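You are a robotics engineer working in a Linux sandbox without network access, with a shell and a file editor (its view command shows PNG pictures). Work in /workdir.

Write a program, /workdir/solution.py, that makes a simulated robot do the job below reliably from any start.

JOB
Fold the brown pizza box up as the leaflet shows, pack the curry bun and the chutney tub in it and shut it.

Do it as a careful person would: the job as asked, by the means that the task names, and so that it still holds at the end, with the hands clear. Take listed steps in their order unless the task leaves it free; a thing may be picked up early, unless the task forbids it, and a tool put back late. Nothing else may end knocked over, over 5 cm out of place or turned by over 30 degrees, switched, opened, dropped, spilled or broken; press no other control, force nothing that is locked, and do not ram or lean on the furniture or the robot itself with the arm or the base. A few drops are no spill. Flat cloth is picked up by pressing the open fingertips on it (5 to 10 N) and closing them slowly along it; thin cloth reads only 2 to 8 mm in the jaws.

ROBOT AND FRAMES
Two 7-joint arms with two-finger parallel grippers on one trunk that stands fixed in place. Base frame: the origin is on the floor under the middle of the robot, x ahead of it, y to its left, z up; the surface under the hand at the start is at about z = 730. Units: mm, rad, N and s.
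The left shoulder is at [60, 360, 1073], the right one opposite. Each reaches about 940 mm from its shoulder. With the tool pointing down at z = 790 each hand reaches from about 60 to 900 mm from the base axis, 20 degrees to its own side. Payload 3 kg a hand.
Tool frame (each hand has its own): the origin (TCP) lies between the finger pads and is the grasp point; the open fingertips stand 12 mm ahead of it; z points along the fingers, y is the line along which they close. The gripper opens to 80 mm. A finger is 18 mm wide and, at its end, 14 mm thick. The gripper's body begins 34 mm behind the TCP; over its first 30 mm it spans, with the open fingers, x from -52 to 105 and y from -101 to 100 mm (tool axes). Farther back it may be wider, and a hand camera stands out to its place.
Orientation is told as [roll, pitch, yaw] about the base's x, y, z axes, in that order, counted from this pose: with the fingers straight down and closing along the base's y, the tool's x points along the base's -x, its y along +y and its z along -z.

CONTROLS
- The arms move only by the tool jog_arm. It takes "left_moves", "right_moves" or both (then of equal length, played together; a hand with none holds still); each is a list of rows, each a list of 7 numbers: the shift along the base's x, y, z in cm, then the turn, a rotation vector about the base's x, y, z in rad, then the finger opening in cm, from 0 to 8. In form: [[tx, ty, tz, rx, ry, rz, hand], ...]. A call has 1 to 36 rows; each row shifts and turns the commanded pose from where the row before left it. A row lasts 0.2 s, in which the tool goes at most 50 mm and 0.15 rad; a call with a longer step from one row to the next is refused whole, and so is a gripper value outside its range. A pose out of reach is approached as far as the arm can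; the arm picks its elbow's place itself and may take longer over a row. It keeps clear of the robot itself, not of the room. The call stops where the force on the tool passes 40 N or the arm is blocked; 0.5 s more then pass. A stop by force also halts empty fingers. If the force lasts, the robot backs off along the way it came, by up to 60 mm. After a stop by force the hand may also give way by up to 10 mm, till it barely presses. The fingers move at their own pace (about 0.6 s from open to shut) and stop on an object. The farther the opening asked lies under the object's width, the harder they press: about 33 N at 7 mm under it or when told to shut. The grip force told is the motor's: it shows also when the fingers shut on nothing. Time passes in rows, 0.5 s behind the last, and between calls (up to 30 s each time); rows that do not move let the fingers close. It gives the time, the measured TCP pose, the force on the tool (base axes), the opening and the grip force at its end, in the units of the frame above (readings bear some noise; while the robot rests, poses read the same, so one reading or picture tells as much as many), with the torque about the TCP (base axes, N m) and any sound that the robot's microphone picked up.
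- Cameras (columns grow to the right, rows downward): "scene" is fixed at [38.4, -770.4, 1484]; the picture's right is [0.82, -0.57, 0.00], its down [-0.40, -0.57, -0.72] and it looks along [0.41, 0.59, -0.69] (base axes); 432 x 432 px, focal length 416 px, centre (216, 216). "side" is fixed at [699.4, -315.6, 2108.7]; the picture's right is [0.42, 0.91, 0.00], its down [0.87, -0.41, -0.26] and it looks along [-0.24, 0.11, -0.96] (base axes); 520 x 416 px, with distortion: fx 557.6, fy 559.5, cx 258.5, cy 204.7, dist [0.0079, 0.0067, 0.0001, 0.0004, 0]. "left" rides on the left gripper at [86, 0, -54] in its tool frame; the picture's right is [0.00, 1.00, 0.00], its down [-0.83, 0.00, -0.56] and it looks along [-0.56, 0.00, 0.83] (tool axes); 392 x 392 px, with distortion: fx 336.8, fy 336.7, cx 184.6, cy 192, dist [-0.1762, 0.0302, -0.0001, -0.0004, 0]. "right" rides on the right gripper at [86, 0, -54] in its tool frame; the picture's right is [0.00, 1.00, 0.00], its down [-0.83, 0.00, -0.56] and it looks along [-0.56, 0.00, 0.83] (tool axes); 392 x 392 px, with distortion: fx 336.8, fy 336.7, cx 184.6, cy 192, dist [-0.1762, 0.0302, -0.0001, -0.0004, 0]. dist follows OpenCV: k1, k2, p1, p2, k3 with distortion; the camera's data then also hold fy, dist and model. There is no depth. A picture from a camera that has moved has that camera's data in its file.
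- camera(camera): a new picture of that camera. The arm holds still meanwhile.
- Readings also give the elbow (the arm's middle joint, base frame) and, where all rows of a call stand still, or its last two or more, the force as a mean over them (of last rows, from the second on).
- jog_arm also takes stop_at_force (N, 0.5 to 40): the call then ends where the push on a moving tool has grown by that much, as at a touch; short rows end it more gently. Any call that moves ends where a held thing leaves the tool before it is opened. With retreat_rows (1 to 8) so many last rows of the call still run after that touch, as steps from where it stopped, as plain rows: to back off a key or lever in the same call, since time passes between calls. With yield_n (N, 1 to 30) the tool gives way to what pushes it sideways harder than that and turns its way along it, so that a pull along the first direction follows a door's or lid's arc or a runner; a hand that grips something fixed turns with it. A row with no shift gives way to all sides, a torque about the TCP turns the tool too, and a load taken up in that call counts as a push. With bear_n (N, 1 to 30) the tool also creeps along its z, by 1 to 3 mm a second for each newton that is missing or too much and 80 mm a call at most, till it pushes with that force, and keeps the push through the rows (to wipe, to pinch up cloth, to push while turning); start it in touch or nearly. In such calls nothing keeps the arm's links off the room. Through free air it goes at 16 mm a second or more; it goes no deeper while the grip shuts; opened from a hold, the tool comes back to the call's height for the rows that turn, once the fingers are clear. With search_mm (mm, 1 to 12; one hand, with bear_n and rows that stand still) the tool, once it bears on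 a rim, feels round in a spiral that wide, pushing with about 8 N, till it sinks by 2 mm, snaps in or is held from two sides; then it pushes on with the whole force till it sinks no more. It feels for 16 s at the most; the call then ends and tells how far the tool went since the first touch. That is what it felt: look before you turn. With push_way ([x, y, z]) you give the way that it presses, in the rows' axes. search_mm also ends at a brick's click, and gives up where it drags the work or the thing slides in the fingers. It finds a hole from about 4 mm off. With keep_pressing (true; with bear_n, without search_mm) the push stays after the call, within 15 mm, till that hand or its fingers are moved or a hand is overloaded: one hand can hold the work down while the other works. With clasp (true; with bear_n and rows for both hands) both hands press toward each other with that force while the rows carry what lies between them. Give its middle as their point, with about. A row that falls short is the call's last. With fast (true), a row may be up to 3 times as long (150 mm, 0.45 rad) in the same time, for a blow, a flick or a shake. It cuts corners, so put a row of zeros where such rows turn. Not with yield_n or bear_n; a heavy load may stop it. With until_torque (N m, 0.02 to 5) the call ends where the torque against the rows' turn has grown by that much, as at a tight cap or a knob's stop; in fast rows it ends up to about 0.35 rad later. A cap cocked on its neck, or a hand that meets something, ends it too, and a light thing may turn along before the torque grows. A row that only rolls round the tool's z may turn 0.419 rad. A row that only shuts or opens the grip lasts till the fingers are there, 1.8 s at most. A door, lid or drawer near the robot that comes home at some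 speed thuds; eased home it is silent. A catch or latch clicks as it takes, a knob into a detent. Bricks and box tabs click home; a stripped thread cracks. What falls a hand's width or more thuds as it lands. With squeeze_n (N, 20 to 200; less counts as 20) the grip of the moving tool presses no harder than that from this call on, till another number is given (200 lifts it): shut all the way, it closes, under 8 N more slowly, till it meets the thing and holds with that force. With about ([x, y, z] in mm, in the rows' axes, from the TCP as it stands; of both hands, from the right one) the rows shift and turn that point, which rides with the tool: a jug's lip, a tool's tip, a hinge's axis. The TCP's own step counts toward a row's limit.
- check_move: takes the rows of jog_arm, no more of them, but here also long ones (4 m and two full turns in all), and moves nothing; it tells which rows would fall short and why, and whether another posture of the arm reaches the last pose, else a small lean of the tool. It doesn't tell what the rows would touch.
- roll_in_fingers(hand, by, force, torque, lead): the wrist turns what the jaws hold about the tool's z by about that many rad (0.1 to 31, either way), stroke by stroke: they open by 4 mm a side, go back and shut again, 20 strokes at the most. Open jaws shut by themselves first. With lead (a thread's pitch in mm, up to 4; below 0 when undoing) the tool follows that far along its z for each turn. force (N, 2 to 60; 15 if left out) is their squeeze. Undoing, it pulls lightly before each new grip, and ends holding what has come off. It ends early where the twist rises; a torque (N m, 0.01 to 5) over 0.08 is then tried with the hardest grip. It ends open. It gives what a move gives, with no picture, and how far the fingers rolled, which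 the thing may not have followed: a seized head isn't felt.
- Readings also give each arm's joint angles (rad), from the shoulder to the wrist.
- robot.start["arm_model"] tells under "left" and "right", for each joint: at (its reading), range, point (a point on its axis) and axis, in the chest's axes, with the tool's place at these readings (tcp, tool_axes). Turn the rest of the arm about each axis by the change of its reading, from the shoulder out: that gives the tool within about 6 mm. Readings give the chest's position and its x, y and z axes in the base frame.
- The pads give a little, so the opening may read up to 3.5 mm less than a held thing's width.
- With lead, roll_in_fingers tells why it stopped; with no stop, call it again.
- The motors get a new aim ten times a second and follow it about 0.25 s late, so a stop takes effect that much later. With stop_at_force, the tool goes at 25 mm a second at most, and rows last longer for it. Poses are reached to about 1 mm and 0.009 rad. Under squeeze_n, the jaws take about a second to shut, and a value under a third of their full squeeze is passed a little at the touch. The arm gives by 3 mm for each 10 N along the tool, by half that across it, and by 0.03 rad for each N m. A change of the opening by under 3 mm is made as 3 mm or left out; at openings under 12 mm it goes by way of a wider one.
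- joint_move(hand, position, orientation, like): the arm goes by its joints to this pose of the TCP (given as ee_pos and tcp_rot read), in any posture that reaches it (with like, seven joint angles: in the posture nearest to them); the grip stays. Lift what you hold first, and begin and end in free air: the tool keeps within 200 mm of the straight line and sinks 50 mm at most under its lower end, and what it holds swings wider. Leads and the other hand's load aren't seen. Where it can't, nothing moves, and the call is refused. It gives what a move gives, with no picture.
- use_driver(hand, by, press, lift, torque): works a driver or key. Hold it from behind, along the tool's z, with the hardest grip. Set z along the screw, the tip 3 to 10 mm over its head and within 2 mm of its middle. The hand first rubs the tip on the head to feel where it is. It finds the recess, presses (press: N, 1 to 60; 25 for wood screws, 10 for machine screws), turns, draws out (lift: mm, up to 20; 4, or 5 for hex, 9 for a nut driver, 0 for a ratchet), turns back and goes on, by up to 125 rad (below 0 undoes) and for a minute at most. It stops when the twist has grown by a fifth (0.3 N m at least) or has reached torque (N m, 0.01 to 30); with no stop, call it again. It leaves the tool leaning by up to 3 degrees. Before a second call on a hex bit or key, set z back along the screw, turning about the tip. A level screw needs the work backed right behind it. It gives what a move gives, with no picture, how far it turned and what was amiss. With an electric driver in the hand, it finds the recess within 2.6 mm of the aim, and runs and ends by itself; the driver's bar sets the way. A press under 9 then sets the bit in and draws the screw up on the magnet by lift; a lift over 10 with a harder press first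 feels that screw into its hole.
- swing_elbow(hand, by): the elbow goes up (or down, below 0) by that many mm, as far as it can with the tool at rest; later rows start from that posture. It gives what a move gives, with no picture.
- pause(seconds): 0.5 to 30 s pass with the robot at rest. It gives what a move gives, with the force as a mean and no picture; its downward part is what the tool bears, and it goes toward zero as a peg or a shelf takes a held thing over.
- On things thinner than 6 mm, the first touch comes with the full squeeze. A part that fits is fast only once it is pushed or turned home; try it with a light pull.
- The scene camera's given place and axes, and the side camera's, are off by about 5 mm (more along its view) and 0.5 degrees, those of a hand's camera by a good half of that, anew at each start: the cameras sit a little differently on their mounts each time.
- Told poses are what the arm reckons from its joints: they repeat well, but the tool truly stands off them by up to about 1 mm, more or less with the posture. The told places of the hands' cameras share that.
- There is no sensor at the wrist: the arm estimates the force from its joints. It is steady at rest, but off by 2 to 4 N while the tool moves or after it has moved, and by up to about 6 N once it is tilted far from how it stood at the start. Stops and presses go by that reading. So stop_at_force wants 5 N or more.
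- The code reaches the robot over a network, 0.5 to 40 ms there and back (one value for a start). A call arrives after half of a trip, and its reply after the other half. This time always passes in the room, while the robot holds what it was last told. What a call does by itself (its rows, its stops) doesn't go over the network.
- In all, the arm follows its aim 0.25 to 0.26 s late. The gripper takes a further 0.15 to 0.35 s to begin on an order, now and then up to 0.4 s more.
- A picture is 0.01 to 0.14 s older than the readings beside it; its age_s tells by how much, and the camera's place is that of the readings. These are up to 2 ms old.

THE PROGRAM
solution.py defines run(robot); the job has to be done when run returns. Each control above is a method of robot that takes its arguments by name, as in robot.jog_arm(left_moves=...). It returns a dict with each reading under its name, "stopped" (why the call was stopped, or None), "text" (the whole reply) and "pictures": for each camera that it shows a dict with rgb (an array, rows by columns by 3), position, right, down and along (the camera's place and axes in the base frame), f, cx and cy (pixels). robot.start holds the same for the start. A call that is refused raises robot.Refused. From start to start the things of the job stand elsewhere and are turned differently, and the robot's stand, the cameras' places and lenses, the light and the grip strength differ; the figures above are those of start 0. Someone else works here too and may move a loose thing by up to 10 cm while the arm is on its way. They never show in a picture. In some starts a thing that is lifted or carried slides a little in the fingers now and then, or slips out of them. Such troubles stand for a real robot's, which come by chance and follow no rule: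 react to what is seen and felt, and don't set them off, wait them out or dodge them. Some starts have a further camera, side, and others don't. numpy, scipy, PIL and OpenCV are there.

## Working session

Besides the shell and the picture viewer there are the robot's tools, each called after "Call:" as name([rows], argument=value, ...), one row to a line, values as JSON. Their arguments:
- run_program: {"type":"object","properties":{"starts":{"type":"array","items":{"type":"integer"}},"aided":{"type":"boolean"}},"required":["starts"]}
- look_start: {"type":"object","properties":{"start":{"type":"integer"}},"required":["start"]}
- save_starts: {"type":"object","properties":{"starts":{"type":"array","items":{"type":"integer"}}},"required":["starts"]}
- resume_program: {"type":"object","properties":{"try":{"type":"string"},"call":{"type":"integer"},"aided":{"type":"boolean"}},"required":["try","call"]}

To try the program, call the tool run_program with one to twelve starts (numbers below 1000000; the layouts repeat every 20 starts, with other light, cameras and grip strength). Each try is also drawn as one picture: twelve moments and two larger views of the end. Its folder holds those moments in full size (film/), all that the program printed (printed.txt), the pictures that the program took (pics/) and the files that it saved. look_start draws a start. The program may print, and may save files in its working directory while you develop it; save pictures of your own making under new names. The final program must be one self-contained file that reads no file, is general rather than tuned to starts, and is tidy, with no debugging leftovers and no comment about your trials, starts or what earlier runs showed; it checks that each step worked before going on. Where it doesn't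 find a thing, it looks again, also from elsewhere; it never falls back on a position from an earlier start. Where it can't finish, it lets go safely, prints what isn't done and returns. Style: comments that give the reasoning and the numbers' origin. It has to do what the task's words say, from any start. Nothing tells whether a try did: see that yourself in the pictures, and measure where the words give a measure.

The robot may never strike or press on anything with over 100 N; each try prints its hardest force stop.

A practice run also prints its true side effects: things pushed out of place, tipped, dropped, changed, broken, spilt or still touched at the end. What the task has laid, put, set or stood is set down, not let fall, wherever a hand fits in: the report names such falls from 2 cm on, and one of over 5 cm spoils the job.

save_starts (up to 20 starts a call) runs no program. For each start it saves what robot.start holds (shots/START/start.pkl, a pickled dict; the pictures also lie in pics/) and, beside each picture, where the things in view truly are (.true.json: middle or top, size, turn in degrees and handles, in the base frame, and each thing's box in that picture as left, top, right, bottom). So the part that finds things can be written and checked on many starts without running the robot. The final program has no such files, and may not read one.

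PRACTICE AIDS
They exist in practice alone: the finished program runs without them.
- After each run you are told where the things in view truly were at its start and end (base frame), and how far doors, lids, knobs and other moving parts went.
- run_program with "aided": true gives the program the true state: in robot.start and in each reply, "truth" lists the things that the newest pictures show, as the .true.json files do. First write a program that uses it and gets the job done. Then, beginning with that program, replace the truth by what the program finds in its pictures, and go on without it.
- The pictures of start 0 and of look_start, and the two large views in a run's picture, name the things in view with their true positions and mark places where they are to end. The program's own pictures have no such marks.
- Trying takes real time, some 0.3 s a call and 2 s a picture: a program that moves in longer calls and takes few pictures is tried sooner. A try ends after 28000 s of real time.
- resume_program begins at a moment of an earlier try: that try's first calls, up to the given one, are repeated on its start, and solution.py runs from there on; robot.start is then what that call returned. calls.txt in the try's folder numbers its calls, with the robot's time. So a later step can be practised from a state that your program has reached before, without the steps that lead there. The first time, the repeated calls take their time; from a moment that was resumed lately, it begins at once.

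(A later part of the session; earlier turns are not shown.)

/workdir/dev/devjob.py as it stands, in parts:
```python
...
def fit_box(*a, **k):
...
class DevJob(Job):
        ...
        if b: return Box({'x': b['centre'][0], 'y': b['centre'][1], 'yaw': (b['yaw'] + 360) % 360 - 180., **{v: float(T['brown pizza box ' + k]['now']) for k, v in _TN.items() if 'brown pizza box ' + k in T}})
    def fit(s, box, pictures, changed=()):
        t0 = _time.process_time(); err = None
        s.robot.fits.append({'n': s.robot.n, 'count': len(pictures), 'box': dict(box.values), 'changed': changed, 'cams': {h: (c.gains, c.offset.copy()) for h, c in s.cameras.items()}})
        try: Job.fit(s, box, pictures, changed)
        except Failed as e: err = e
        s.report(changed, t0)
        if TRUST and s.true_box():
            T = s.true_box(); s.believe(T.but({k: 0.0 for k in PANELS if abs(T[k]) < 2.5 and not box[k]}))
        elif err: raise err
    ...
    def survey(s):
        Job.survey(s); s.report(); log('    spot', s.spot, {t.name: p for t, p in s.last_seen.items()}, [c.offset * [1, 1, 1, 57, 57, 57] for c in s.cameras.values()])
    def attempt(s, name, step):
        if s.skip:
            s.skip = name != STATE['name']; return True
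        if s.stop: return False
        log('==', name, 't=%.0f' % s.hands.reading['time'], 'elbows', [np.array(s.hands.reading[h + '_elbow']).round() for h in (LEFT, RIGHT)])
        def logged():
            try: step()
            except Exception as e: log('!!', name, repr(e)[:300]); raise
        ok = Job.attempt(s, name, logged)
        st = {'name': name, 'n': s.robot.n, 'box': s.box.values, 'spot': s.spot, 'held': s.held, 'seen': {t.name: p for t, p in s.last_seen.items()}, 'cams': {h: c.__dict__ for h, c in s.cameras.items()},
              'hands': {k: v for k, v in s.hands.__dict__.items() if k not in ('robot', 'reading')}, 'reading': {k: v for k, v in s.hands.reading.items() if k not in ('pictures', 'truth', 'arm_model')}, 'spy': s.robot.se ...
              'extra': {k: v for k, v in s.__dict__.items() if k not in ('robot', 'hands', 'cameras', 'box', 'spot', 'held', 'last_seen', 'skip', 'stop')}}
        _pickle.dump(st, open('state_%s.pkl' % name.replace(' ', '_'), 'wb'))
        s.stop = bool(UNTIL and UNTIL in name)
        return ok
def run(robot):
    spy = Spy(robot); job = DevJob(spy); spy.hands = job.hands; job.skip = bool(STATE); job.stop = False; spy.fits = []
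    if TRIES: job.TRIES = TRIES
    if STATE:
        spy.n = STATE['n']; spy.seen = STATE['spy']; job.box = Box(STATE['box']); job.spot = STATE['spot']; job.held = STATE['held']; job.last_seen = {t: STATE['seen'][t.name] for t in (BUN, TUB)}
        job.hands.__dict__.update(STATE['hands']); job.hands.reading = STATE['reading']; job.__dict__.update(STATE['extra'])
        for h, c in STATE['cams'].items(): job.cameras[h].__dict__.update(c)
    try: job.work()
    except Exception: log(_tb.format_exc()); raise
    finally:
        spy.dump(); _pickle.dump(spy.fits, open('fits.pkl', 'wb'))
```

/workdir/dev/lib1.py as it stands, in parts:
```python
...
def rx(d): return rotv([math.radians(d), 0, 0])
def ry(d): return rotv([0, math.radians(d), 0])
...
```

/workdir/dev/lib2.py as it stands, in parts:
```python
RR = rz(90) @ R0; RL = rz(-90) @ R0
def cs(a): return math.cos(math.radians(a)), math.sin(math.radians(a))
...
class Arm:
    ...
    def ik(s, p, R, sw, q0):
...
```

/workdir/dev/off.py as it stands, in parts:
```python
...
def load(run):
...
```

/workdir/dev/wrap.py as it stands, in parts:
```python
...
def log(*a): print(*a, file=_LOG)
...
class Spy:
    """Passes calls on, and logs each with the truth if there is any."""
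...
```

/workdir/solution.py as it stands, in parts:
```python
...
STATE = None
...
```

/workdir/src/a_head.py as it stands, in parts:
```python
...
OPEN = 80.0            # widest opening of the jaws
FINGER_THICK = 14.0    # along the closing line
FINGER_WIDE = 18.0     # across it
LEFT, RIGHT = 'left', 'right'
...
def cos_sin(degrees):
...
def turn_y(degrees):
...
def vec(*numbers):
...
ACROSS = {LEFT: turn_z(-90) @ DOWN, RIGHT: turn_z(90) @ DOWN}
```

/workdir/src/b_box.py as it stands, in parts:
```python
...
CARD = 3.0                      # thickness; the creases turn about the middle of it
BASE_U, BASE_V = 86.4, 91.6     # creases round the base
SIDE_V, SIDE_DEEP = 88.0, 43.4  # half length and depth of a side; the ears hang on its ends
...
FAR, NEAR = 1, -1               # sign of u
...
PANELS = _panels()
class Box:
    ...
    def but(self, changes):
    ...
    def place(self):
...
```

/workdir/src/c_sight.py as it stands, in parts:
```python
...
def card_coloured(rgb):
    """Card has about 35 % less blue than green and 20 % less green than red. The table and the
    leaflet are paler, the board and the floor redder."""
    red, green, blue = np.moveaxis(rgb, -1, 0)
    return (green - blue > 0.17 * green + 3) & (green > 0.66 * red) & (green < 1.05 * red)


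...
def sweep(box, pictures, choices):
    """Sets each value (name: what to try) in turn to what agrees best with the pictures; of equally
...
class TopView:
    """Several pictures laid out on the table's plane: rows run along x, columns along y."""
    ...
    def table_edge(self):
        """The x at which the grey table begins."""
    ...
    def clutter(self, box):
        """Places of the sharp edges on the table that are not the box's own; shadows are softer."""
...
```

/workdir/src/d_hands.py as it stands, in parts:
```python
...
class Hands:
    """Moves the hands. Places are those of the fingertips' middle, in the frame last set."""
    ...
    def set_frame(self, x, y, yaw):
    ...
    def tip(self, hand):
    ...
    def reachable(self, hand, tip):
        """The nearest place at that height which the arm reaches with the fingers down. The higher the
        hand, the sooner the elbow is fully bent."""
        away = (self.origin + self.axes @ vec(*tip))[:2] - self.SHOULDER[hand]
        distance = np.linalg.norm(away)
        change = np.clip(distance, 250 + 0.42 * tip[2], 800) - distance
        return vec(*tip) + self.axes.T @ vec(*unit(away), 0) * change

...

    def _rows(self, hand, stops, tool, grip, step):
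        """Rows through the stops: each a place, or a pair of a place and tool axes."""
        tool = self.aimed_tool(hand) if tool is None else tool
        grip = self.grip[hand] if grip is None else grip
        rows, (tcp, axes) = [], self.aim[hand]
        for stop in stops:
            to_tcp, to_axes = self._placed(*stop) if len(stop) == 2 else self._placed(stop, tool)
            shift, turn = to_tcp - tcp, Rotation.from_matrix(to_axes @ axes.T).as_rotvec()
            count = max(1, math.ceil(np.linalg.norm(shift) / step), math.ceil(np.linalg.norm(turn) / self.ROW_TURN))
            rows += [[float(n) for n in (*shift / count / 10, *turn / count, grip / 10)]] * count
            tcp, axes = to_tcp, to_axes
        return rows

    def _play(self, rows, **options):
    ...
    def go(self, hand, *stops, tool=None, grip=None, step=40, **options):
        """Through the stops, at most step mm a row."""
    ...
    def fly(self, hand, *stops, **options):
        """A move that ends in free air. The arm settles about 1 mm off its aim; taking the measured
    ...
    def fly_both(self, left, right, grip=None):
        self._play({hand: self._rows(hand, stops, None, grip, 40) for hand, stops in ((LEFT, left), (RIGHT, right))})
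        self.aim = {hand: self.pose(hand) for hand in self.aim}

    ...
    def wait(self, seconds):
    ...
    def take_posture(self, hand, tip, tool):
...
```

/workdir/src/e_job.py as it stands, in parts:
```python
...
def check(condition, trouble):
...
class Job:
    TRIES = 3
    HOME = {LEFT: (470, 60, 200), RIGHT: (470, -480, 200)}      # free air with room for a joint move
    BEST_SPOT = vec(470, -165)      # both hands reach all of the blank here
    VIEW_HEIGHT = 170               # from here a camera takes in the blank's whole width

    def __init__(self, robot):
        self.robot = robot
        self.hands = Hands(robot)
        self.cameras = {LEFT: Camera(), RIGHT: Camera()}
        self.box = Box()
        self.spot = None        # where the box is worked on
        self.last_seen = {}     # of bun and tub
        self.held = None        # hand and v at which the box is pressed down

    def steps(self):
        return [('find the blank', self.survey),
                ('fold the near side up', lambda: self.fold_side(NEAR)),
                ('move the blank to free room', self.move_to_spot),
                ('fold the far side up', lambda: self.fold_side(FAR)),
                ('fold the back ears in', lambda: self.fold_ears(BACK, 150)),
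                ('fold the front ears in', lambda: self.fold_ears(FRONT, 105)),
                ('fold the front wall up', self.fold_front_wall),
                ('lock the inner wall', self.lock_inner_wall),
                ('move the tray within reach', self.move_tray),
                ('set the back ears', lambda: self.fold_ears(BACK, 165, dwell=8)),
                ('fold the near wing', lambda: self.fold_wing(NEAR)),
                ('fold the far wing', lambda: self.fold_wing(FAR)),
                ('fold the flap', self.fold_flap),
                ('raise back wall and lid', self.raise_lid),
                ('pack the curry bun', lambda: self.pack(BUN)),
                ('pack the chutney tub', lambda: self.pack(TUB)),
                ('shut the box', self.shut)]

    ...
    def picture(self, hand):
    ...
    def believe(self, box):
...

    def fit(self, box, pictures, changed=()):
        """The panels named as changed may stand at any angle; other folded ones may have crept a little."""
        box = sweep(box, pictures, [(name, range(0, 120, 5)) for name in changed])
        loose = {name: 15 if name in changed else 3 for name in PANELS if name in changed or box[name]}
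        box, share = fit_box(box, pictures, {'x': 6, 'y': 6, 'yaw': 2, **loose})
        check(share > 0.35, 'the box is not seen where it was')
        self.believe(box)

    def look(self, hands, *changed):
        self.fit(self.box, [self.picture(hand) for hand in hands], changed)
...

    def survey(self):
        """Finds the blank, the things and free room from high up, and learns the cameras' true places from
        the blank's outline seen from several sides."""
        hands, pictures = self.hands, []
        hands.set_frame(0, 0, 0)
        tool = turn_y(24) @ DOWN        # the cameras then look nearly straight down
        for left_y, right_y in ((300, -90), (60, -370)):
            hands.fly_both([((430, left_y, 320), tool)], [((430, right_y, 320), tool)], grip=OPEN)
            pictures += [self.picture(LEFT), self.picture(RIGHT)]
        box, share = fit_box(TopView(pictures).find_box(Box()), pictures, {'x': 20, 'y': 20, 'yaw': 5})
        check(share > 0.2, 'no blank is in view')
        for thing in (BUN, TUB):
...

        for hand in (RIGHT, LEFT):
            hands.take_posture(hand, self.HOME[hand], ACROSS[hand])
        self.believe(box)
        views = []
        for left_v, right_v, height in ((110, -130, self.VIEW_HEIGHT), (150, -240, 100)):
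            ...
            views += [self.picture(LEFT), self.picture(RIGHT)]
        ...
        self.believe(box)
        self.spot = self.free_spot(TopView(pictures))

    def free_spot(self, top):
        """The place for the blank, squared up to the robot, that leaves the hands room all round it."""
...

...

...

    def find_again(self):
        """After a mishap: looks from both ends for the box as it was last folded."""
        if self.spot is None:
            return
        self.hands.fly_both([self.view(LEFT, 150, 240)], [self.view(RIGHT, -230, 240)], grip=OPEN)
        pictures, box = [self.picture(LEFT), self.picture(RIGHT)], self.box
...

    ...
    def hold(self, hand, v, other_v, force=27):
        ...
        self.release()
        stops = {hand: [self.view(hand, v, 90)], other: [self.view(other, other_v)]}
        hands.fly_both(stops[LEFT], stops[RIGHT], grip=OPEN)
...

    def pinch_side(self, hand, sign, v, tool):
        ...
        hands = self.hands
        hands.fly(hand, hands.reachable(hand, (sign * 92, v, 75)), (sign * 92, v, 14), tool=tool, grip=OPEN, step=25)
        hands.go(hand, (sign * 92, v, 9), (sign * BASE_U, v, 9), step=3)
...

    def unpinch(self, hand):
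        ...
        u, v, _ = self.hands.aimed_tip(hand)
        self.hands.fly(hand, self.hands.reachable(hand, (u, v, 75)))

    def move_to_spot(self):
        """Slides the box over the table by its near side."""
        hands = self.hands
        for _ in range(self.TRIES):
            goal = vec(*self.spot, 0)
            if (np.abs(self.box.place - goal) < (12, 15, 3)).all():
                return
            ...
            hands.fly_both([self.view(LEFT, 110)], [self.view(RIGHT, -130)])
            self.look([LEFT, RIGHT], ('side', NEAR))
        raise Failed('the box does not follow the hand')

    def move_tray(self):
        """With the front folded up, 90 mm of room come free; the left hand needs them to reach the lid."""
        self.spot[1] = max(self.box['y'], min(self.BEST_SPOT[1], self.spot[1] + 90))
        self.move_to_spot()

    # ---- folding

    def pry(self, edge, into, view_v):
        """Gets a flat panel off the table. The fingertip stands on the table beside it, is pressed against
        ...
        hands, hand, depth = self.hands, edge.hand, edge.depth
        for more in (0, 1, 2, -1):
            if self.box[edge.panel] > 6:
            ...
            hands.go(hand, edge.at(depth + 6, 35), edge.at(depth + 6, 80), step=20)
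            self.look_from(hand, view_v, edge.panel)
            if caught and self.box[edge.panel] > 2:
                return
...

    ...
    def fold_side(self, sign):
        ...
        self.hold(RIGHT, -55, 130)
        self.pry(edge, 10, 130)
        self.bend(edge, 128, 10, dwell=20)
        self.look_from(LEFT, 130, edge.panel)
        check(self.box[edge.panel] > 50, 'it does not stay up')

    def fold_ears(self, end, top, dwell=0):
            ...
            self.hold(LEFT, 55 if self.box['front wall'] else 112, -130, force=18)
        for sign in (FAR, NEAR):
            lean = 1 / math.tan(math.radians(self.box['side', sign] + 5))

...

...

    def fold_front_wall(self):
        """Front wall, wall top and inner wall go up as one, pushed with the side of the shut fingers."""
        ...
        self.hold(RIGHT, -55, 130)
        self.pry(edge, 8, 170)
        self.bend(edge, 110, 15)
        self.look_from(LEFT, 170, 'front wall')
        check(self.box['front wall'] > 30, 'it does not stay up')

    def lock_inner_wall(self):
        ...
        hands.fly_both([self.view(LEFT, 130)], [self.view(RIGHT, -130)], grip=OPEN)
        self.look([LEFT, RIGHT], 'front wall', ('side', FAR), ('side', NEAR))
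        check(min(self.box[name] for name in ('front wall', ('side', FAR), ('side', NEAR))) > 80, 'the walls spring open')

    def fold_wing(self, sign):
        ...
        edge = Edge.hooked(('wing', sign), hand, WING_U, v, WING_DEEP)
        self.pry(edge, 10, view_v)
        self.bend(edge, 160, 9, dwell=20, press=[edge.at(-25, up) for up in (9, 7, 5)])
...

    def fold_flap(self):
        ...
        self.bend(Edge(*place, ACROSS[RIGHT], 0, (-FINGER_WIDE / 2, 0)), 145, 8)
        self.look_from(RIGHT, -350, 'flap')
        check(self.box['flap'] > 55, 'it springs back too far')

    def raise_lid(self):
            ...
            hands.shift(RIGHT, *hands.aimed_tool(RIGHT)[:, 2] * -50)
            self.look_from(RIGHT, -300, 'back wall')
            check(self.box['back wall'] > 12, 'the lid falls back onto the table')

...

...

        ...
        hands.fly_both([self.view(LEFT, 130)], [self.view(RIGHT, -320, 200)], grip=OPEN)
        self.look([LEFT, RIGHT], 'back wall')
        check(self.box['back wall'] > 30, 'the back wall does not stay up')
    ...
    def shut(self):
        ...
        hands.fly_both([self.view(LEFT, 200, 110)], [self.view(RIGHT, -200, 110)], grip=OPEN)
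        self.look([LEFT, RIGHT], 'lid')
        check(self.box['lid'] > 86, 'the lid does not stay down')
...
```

View /workdir/tmp/a.png

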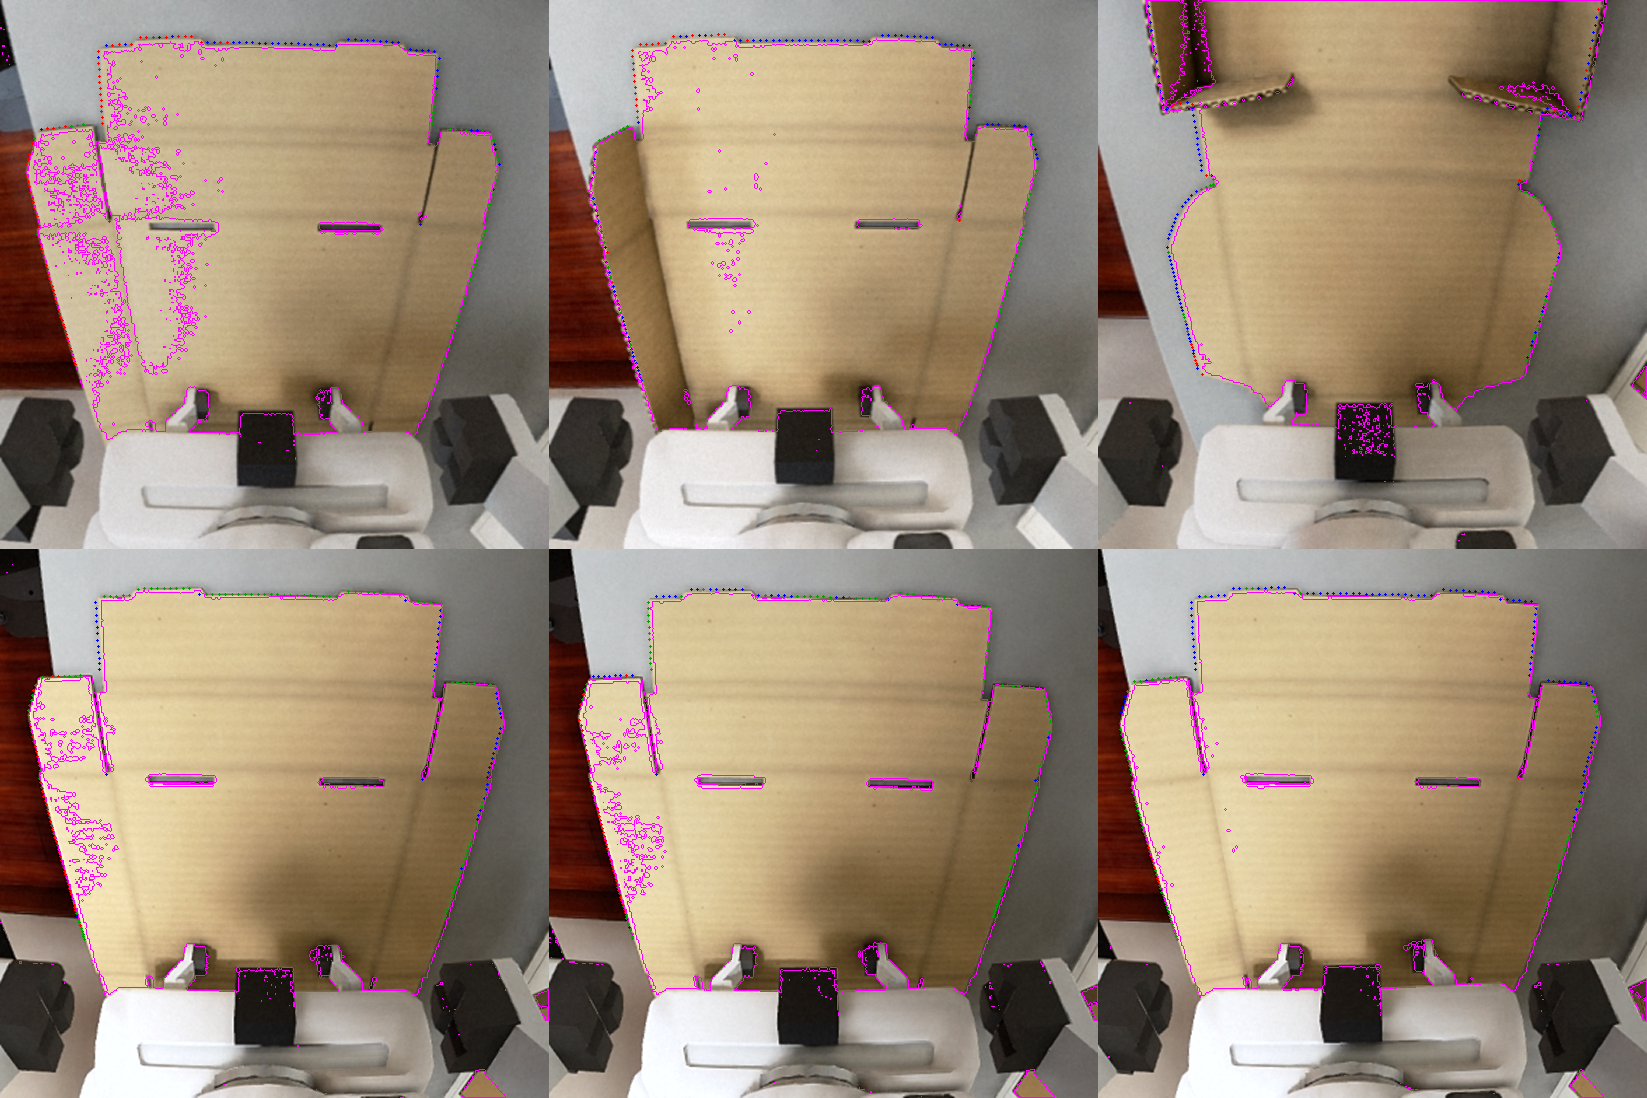

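```bash
cd /workdir; cat > tmp/reach2.py <<'E'
import sys,os,pickle; os.chdir('/workdir/tmp')
exec(open('../dev/lib1.py').read()); STATE=None; exec(open('../dev/lib2.py').read())
st=pickle.load(open('../shots/4/start.pkl','rb'))
A={h:Arm(st,h) for h in('left','right')}
print(A['right'].rng, A['right'].pt)
def lim(h,az,w,R,s,d0,step):
    q=np.array([1.68,-0.96,-1.52,2.63,-1.2,1.07,-0.47]) if h=='right' else np.array([-0.28,0.68,1.15,2.13,-0.83,0.89,-0.2]); sh=np.array([60,-360 if h=='right' else 360]); d=d0; ok=None
    for i in range(80):
        p=np.r_[sh+d*np.array(cs(az)),730+w]; q,e=A[h].ik(p-12*R[:,2],R,s,q)
        if e>1: break
        ok=d; d+=step
    return ok
for name,R in (('down',RR),('lean12',ry(12)@RR),('pinch',rx(15)@RR),('pinch12',ry(12)@rx(15)@RR)):
  for w in (10,75,170,240):
    print('right',name,w,[[lim('right',az,w,R,s,420,-8) for s in (20,55,80)] for az in (-10,20)])
for name,R in (('down',RL),('lean-8',rx(-8)@RL)):
  for w in (0,30,80,170):
    print('left',name,w,[lim('left',-62,w,R,s,700,5) for s in (0,35,60)])
E
python3 tmp/reach2.py; python3 - <<'E'
import json,glob
for i in range(20):
    T={}
    for f in glob.glob(f'/workdir/shots/{i}/pics/*.true.json'):
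        for t in json.load(open(f))['things']: T[t['name']]=t
    g=lambda n:[int(v) for v in T[n]['centre'][:2]]+[T[n]['yaw']]
    print(i,'box',g('brown pizza box'),'leaf',g('pizza box leaflet'),'board',g('serving board'),'shirt',g('teal t-shirt') if 'teal t-shirt' in T and 'yaw' in T['teal t-shirt'] else T.get('teal t-shirt',{}).get('centre'))
print(T['pizza box leaflet'],T['serving board'])
E
```

```text
[[-2.9  2.9]
 [-1.7  1.7]
 [-2.9  2.9]
 [ 0.1  3. ]
 [-2.9  2.9]
 [-0.6  3.1]
 [-3.6  2.1]] [[  60.  -360.  1073. ]
 [  60.  -360.  1073. ]
 [  28.6 -360.  1387.4]
 [ 110.7 -359.5 1395.6]
 [ 482.9 -357.4 1270.4]
 [ 482.9 -357.4 1270.4]
 [ 570.9 -356.8 1163.4]]
right down 10 [[188, 228, 236], [188, 228, 236]]
right down 75 [[276, 268, 268], [276, 268, 268]]
right down 170 [[308, 284, 276], [308, 284, 276]]
right down 240 [[284, 260, 252], [284, 260, 244]]
right lean12 10 [[196, 196, 204], [196, 196, 204]]
right lean12 75 [[252, 228, 228], [260, 236, 228]]
right lean12 170 [[260, 236, 228], [260, 244, 228]]
right lean12 240 [[228, 212, 196], [236, 220, 204]]
right pinch 10 [[172, 204, 220], [132, 220, 236]]
right pinch 75 [[292, 260, 252], [308, 276, 276]]
right pinch 170 [[300, 276, 260], [332, 308, 292]]
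right pinch 240 [[268, 260, 244], [308, 292, 276]]
right pinch12 10 [[204, 180, 180], [204, 196, 204]]
right pinch12 75 [[252, 220, 212], [284, 244, 236]]
right pinch12 170 [[252, 236, 220], [284, 268, 252]]
right pinch12 240 [[220, 204, 188], [252, 244, 228]]
left down 0 [795, 795, 795]
left down 30 [800, 800, 800]
left down 80 [805, 805, 805]
left down 170 [805, 805, 805]
left lean-8 0 [820, 820, 820]
left lean-8 30 [825, 825, 825]
left lean-8 80 [830, 830, 830]
left lean-8 170 [830, 830, 830]
0 box [393, -231, -177.0] leaf [713, -348, -89.0] board [483, 142, 24.0] shirt [521.0, 490.0, 752.0]
1 box [466, -11, 147.0] leaf [742, -170, -90.0] board [557, 285, -68.0] shirt None
2 box [469, -206, -170.0] leaf [776, -152, -94.0] board [472, 203, 120.0] shirt None
3 box [376, -83, 171.0] leaf [676, -199, -96.0] board [433, 206, 140.0] shirt None
4 box [441, -192, 177.0] leaf [787, -308, -98.0] board [628, 136, 141.0] shirt [571.0, 490.0, 752.0]
5 box [444, -151, 162.0] leaf [707, -298, -89.0] board [418, 125, 144.0] shirt NoneTraceback (most recent call last):
  File "<stdin>", line 7, in <module>
  File "<stdin>", line 6, in <lambda>
KeyError: 'pizza box leaflet'
```

```bash
cd /workdir; python3 - <<'E'
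def edit(f, *pairs):
    s=open(f).read()
    for a,b in pairs:
        assert s.count(a)==1,(s.count(a),a)
        s=s.replace(a,b)
    open(f,'w').write(s)
open('dev/ed.py','w').write('''def edit(f, *pairs):
    f = '/workdir/' + f; s = open(f).read()
    for a, b in pairs:
        assert s.count(a) == 1, (s.count(a), a)
        s = s.replace(a, b)
    open(f, 'w').write(s)
def between(f, a, b, new):
    """replaces from the start of a up to the start of b"""
    f = '/workdir/' + f; s = open(f).read(); assert s.count(a) == 1, (s.count(a), a)
    i = s.index(a); j = s.index(b, i + 1); open(f, 'w').write(s[:i] + new + s[j:])
''')
E
python3 - <<'E'
exec(open('/workdir/dev/ed.py').read())
edit('src/c_sight.py', ('''    """Card has about 35 % less blue than green and 20 % less green than red. The table and the
    leaflet are paler, the board and the floor redder."""''','''    """Card has about 35 % less blue than green (less so where the picture is nearly burnt out) and 20 % less
    green than red. The table and the leaflet are paler, the board and the floor redder."""'''),
 ("(green - blue > 0.17 * green + 3)","(green - blue > np.minimum(0.17 * green + 3, 25))"))
edit('src/d_hands.py',
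 ("250 + 0.42 * tip[2], 800)","np.interp(tip[2], (10, 75, 170), (245, 305, 320)), 795)"),
 ("    def _rows(self, hand, stops, tool, grip, step):","    def _rows(self, hand, stops, tool, grip, step, least=1):"),
 ("count = max(1, math","count = max(least, math"),
 ('''        self._play({hand: self._rows(hand, stops, None, grip, 40) for hand, stops in ((LEFT, left), (RIGHT, right))})
''','''        """Each hand to one stop, in step with the other, so that they keep their distance on the way."""
        stops = {LEFT: [left], RIGHT: [right]}
        count = max(len(self._rows(hand, stops[hand], None, grip, 40)) for hand in stops)
        self._play({hand: self._rows(hand, stops[hand], None, grip, 40, count) for hand in stops})
'''))
import re
s=open('/workdir/src/e_job.py').read()
s=re.sub(r"fly_both\(\[(self\.view\([^\]]*\))\], \[(self\.view\([^\]]*\))\]", r"fly_both(\1, \2", s)
open('/workdir/src/e_job.py','w').write(s)
edit('src/e_job.py',
 ("hands.fly_both([((430, left_y, 320), tool)], [((430, right_y, 320), tool)], grip=OPEN)","hands.fly_both(((430, left_y, 320), tool), ((430, right_y, 320), tool), grip=OPEN)"),
 ("stops = {hand: [self.view(hand, v, 90)], other: [self.view(other, other_v)]}","stops = {hand: self.view(hand, v, 90), other: self.view(other, other_v)}"),
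 ("BEST_SPOT = vec(470, -165) ","BEST_SPOT = vec(450, -135) "),
 ("        self.spot = None        # where the box is worked on\n","        self.clutter = self.table_edge = None\n"),
 ("('move the blank to free room', self.move_to_spot)","('move the blank to free room', lambda: self.move_box(215))"),
 ("        if self.spot is None:\n            return\n        self.hands.fly_both","        if self.clutter is None:\n            return\n        self.go_home()\n        self.hands.fly_both"),
 ("""        for hand in (RIGHT, LEFT):
            hands.take_posture(hand, self.HOME[hand], ACROSS[hand])
        self.believe(box)
        views""","""        self.believe(box)
        self.go_home()
        views"""),
 ("        self.spot = self.free_spot(TopView(pictures))\n","        top = TopView(pictures)\n        self.clutter, self.table_edge = top.clutter(box), top.table_edge()\n"),
 ("hands.fly(hand, hands.reachable(hand, (sign * 92, v, 75)), (sign * 92, v, 14), tool=tool, grip=OPEN, step=25)",
  "hands.fly(hand, *[hands.reachable(hand, (sign * 92, v, w)) for w in (75, 48)], (sign * 92, v, 14),\n                  tool=tool, grip=OPEN, step=25)"),
 ("self.hands.fly(hand, self.hands.reachable(hand, (u, v, 75)))","self.hands.fly(hand, *[self.hands.reachable(hand, (u, v, w)) for w in (48, 75)])"),
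 ("""    def move_to_spot(self):
        \"\"\"Slides the box over the table by its near side.\"\"\"
        hands = self.hands
        for _ in range(self.TRIES):
            goal = vec(*self.spot, 0)
""","""    def move_box(self, front_room):
        \"\"\"Slides the box to a free spot by its near side.\"\"\"
        hands, goal = self.hands, vec(*self.free_spot(front_room), 0)
        for _ in range(self.TRIES):
"""),
 ("self.look([LEFT, RIGHT], ('side', NEAR))","self.look([LEFT, RIGHT])"),
 ("for more in (0, 1, 2, -1):","for more in (0, 1, -1, 2):"),
 ("self.look_from(hand, view_v, edge.panel)\n            if caught","self.look_from(hand, view_v, {edge.panel: (0, 24)})\n            if caught"),
 ("self.pry(edge, 10, 130)","self.pry(edge, 12, 130)"),
 ("self.look_from(LEFT, 130, edge.panel)","self.look_from(LEFT, 130, {edge.panel: (0, 90)}, u=80 * sign)"),
 ("self.pry(edge, 8, 170)","self.pry(edge, 9, 170)"),
 ("self.look_from(LEFT, 170, 'front wall')","self.look_from(LEFT, 170, {'front wall': (0, 90)})"),
 ("self.look([LEFT, RIGHT], 'front wall', ('side', FAR), ('side', NEAR))\n        check(min(self.box[name] for name in ('front wall', ('side', FAR), ('side', NEAR))) > 80,",
  "walls = dict.fromkeys(('front wall', ('side', FAR), ('side', NEAR)), (45, 95))\n        self.look([LEFT, RIGHT], walls)\n        check(min(self.box[name] for name in walls) > 80,"),
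 ("self.pry(edge, 10, view_v)","self.pry(edge, 12, view_v)"),
 ("self.look_from(hand, view_v, edge.panel)\n        check(self.box[edge.panel] > 82","self.look_from(hand, view_v, {edge.panel: (0, 110)}, u=75 * sign)\n        check(self.box[edge.panel] > 82"),
 ("self.look_from(RIGHT, -350, 'flap')","self.look_from(RIGHT, -350, {'flap': (0, 110)})"),
 ("self.look_from(RIGHT, -300, 'back wall')","self.look_from(RIGHT, -300, {'back wall': (0, 45)})"),
 ("self.look([LEFT, RIGHT], 'back wall')","self.look([LEFT, RIGHT], {'back wall': (0, 80)})"),
 ("self.look([LEFT, RIGHT], 'lid')","self.look([LEFT, RIGHT], {'lid': (0, 96)})"),
)
between('src/e_job.py',"    def fit(self, box","    def survey(self)",'''    def fit(self, box, pictures, changed=None):
        """changed gives panels with the range of angles they may stand at; other folded ones may have crept."""
        changed = changed or {}
        box = sweep(box, pictures, [(name, range(low, high + 1, 4)) for name, (low, high) in changed.items()])
        loose = {name: 10 if name in changed else 3 for name in PANELS if name in changed or box[name]}
        box, share = fit_box(box, pictures, {'x': 6, 'y': 6, 'yaw': 2, **loose})
        check(share > 0.35, 'the box is not seen where it was')
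        self.believe(box)

    def look(self, hands, changed=None):
        self.fit(self.box, [self.picture(hand) for hand in hands], changed)

    def view(self, hand, v, height=VIEW_HEIGHT, u=0):
        return self.hands.reachable(hand, (u, v, height)), ACROSS[hand]

    def look_from(self, hand, v, changed=None, u=0):
        """From over the middle, a side or wing at 50 degrees has the outline of a flat one; from over its crease
        it has not."""
        self.hands.fly(hand, self.view(hand, v, u=u), grip=OPEN)
        self.look([hand], changed)

    def go_home(self):
        self.hands.set_frame(0, 0, 0)
        for hand in (RIGHT, LEFT):
            x, y, height = self.hands.tip(hand)
            if height < 200:
                self.hands.fly(hand, self.hands.reachable(hand, (x, y, 230)))
            self.hands.take_posture(hand, self.HOME[hand], ACROSS[hand])
        self.hands.set_frame(*self.box.place)

''')
between('src/e_job.py',"    def free_spot(self","    def find_again(self)",'''    def free_spot(self, front_room):
        """The place for the box, squared up to the robot, that leaves the hands room all round it."""
        def cost(spot):
            low, high = spot + (-150, -375), spot + (170, front_room)
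            intrusion = np.minimum(self.clutter - low, high - self.clutter).min(axis=1)
            return 20 * intrusion.max(initial=0) + np.linalg.norm(spot - self.BEST_SPOT)

        return min((vec(x, y) for x in np.arange(max(self.table_edge + 105, 380), 540, 5) for y in range(-270, -110, 5)),
                   key=cost)

''')
between('src/e_job.py',"    def move_tray(self)","    # ---- folding",'''    def move_tray(self):
        """With the front folded up, the tray can come nearer to the left hand, which has to reach the lid."""
        if np.linalg.norm(self.box.place[:2] + (0, -187) - Hands.SHOULDER[LEFT]) > 792 or abs(self.box['yaw']) > 5:
            self.move_box(115)

''')
between('src/e_job.py',"        for sign in (FAR, NEAR):\n            lean =","    def fold_front_wall",'''        height = 25
        hands.fly(hand, hands.reachable(hand, (0, end * 170, 75)), (0, end * 170, height), tool=ACROSS[hand], grip=grip)
        for sign in (FAR, NEAR):
            slope = 1 / math.tan(math.radians(self.box['side', sign] + 5))
            roll = turn_y(-7 * sign)    # takes the wrist away from the leaflet, or from the right shoulder

            def against(angle, gap=0.0):
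                c, s = cos_sin(angle)
                clear = FINGER_THICK / 2 * abs(c) + FINGER_WIDE / 2 * abs(s) + CARD / 2 + gap
                u, v = BASE_U + 30 * slope - 36 * s + clear * c, SIDE_V + 36 * c + clear * s
                return vec(sign * u, end * v, height + 22 * slope * s) - roll[:, 0] * sign * (grip + FINGER_THICK) / 2

            def beyond(tip):
                return tip[0], end * 170, tip[2]

            first = max(self.box['ear', sign, end] - 25, 0)
            hands.go(hand, beyond(against(first, 14)), against(first, 14), tool=roll @ ACROSS[hand], step=30)
            hands.go(hand, *map(against, np.linspace(first, top, 11)), step=15)
            if dwell:
                hands.wait(dwell)
            hands.go(hand, *map(against, range(top - 15, 44, -15)), against(45, 10), beyond(against(45, 10)), step=20)
        hands.go(hand, hands.reachable(hand, (0, end * 170, 75)))
        ears = [('ear', sign, end) for sign in (FAR, NEAR)]
        self.believe(self.box.but(dict.fromkeys(ears, 0.63 * (top - 30) + 1.5 * dwell)))
        self.look_from(hand, 130 * end, dict.fromkeys(ears, (0, 110)))
        check(min(self.box[ear] for ear in ears) > 35, 'an ear still stands out')

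''')
edit('dev/devjob.py',("def fit(s, box, pictures, changed=()):\n        t0","def fit(s, box, pictures, changed=None):\n        changed = changed or {}; t0"),
 ("log('    spot', s.spot,","log('    spots', s.free_spot(215), s.free_spot(115), 'edge', s.table_edge,"),
 ("'spot': s.spot, ",""),(" job.spot = STATE['spot'];",""),
 ("    spy = Spy(robot); job","    global STATE\n    if robot.start['time'] < 1: STATE = None\n    spy = Spy(robot); job"))
E
cat > tmp/extra.py <<'E'
_mt = Job.move_tray
def _move_tray(s):
    if s.clutter is None: s.clutter, s.table_edge = np.array([[560., 30]]), 300
    _mt(s)
Job.move_tray = _move_tray
E
./mk trust=1 tries=2 run=057_start4 after=lock extra=tmp/extra.py
```

```text
resume 057_start4 call 147
```

Call:
resume_program(try="057_start4", call=147, aided=true)

```text
start 4: the program ran to its end; ended at 665 s after 196 calls; force stops 3, the hardest at 40 N; side effects: curry bun was let fall 4 cm into its place; picture: runs/058_start4/film.png
truly, at the start (base frame, mm): brown pizza box middle [441.0, -192.0, 731.0], turned 177.0 degrees; curry bun middle [603.0, 105.0, 757.0], turned 141.0 degrees; brown pizza box inside top [441.0, -194.0, 733.0], turned 177.0 degrees; chutney tub middle [672.0, 191.0, 756.0], turned 141.0 degrees; serving board middle [628.0, 136.0, 736.0], turned 141.0 degrees; pizza box leaflet middle [787.0, -308.0, 863.0], turned -98.0 degrees; brown pizza box left back ear middle [543.0, -310.0, 731.0], turned to 0.0 degrees (shut 90.0, open 0.0); brown pizza box left lid wing middle [528.0, -421.0, 731.0], turned to 0.0 degrees (shut 90.0, open 0.0); brown pizza box back wall middle [435.0, -305.0, 731.0], turned to -0.0 degrees (shut 90.0, open 0.0); brown pizza box lid middle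 [430.0, -413.0, 731.0], turned to 0.0 degrees (shut 90.0, open 0.0); brown pizza box left side middle [549.0, -198.0, 731.0], turned to 0.0 degrees (shut 90.0, open 0.0); brown pizza box inner wall middle [449.0, -30.0, 731.0], turned to 0.0 degrees (shut 90.0, open 0.0); brown pizza box left front ear middle [554.0, -82.0, 731.0], turned to -0.0 degrees (shut 90.0, open 0.0); brown pizza box wall top middle [448.0, -54.0, 731.0], turned to -0.0 degrees (shut 90.0, open 0.0); teal t-shirt middle [571.0, 490.0, 752.0], its own corners (two of the hem, then the upper outer ends) [[521.0, 467.0, 733.0], [576.0, 496.0, 732.0], [604.0, 428.0, 731.0], [528.0, 605.0, 731.0]], the middle of its top edge [617.0, 525.0, 732.0], 22% lying open; brown pizza box lid flap middle [424.0, -517.0, 731.0], turned to 0.0 degrees (shut 90.0, open 0.0)
truly, at the end (base frame, mm): brown pizza box middle [470.0, -142.0, 731.0], turned 174.0 degrees; curry bun middle [612.0, 98.0, 757.0], turned 141.0 degrees; brown pizza box inside top [470.0, -144.0, 733.0], turned 174.0 degrees; chutney tub middle [672.0, 191.0, 756.0], turned 141.0 degrees; brown pizza box lid flap middle [446.0, -386.0, 892.0], turned to 71.6 degrees (shut 90.0, open 0.0); serving board middle [628.0, 136.0, 736.0], turned 141.0 degrees; brown pizza box lid middle [451.0, -329.0, 818.0], turned to -0.1 degrees (shut 90.0, open 0.0); brown pizza box right lid wing middle [373.0, -312.0, 833.0], turned to 97.1 degrees (shut 90.0, open 0.0); brown pizza box left lid wing middle [534.0, -329.0, 833.0], turned to 90.4 degrees (shut 90.0, open 0.0); brown pizza box left front ear middle [539.0, -61.0, 754.0], turned to 89.5 degrees (shut 90.0, open 0.0); brown pizza box wall top middle [480.0, -54.0, 775.0], turned to 81.3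 degrees (shut 90.0, open 0.0); brown pizza box front wall middle [480.0, -51.0, 753.0], turned to 89.4 degrees (shut 90.0, open 0.0); brown pizza box inner wall middle [479.0, -58.0, 754.0], turned to 97.7 degrees (shut 90.0, open 0.0); brown pizza box right front ear middle [420.0, -48.0, 754.0], turned to 89.5 degrees (shut 90.0, open 0.0); brown pizza box back wall middle [460.0, -250.0, 746.0], turned to 42.1 degrees (shut 90.0, open 0.0); brown pizza box left side middle [557.0, -151.0, 753.0], turned to 88.6 degrees (shut 90.0, open 0.0)
truly, parts that move: brown pizza box left back ear turns from 90 (shut) to 0 (open) degrees: 0 at the start, 0 to 161.7 on the way, 95.7 at the end; brown pizza box left lid wing turns from 90 (shut) to 0 (open) degrees: 0 at the start, 0 to 153.5 on the way, 90.4 at the end; brown pizza box back wall turns from 90 (shut) to 0 (open) degrees: -0 at the start, -0.2 to 90.8 on the way, 42.1 at the end; brown pizza box lid turns from 90 (shut) to 0 (open) degrees: 0 at the start, -1.1 to 11.9 on the way, -0.1 at the end; brown pizza box left side turns from 90 (shut) to 0 (open) degrees: 0 at the start, 0 to 115.5 on the way, 88.6 at the end; brown pizza box inner wall turns from 90 (shut) to 0 (open) degrees: 0 at the start, 0 to 108.8 on the way, 97.7 at the end; brown pizza box left front ear turns from 90 (shut) to 0 (open) degrees: -0 at the start, -0 to 109.9 on the way, 89.5 at the end; brown pizza box wall top turns from 90 (shut) to 0 (open) degrees: -0 at the start, -0 to 97.6 on the way, 81.3 at the end
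Could not fold the near wing: stopped in row 7 (left hand): the force on the tool passed its limit at 40 N (the readings are from after the stop); the commanded pose is now the measured one
Could not raise back wall and lid: stopped in row 2 (left hand): the force on the tool passed its limit at 40 N (the readings are from after the stop); the commanded pose is now the measured one
Could not pack the curry bun: it does not lie inside the tray
Could not pack the curry bun: stopped in row 4 (left hand): the force on the tool passed its limit at 40 N (the readings are from after the stop); the commanded pose is now the measured one
Not done: pack the curry bun; pack the chutney tub; shut the box
```

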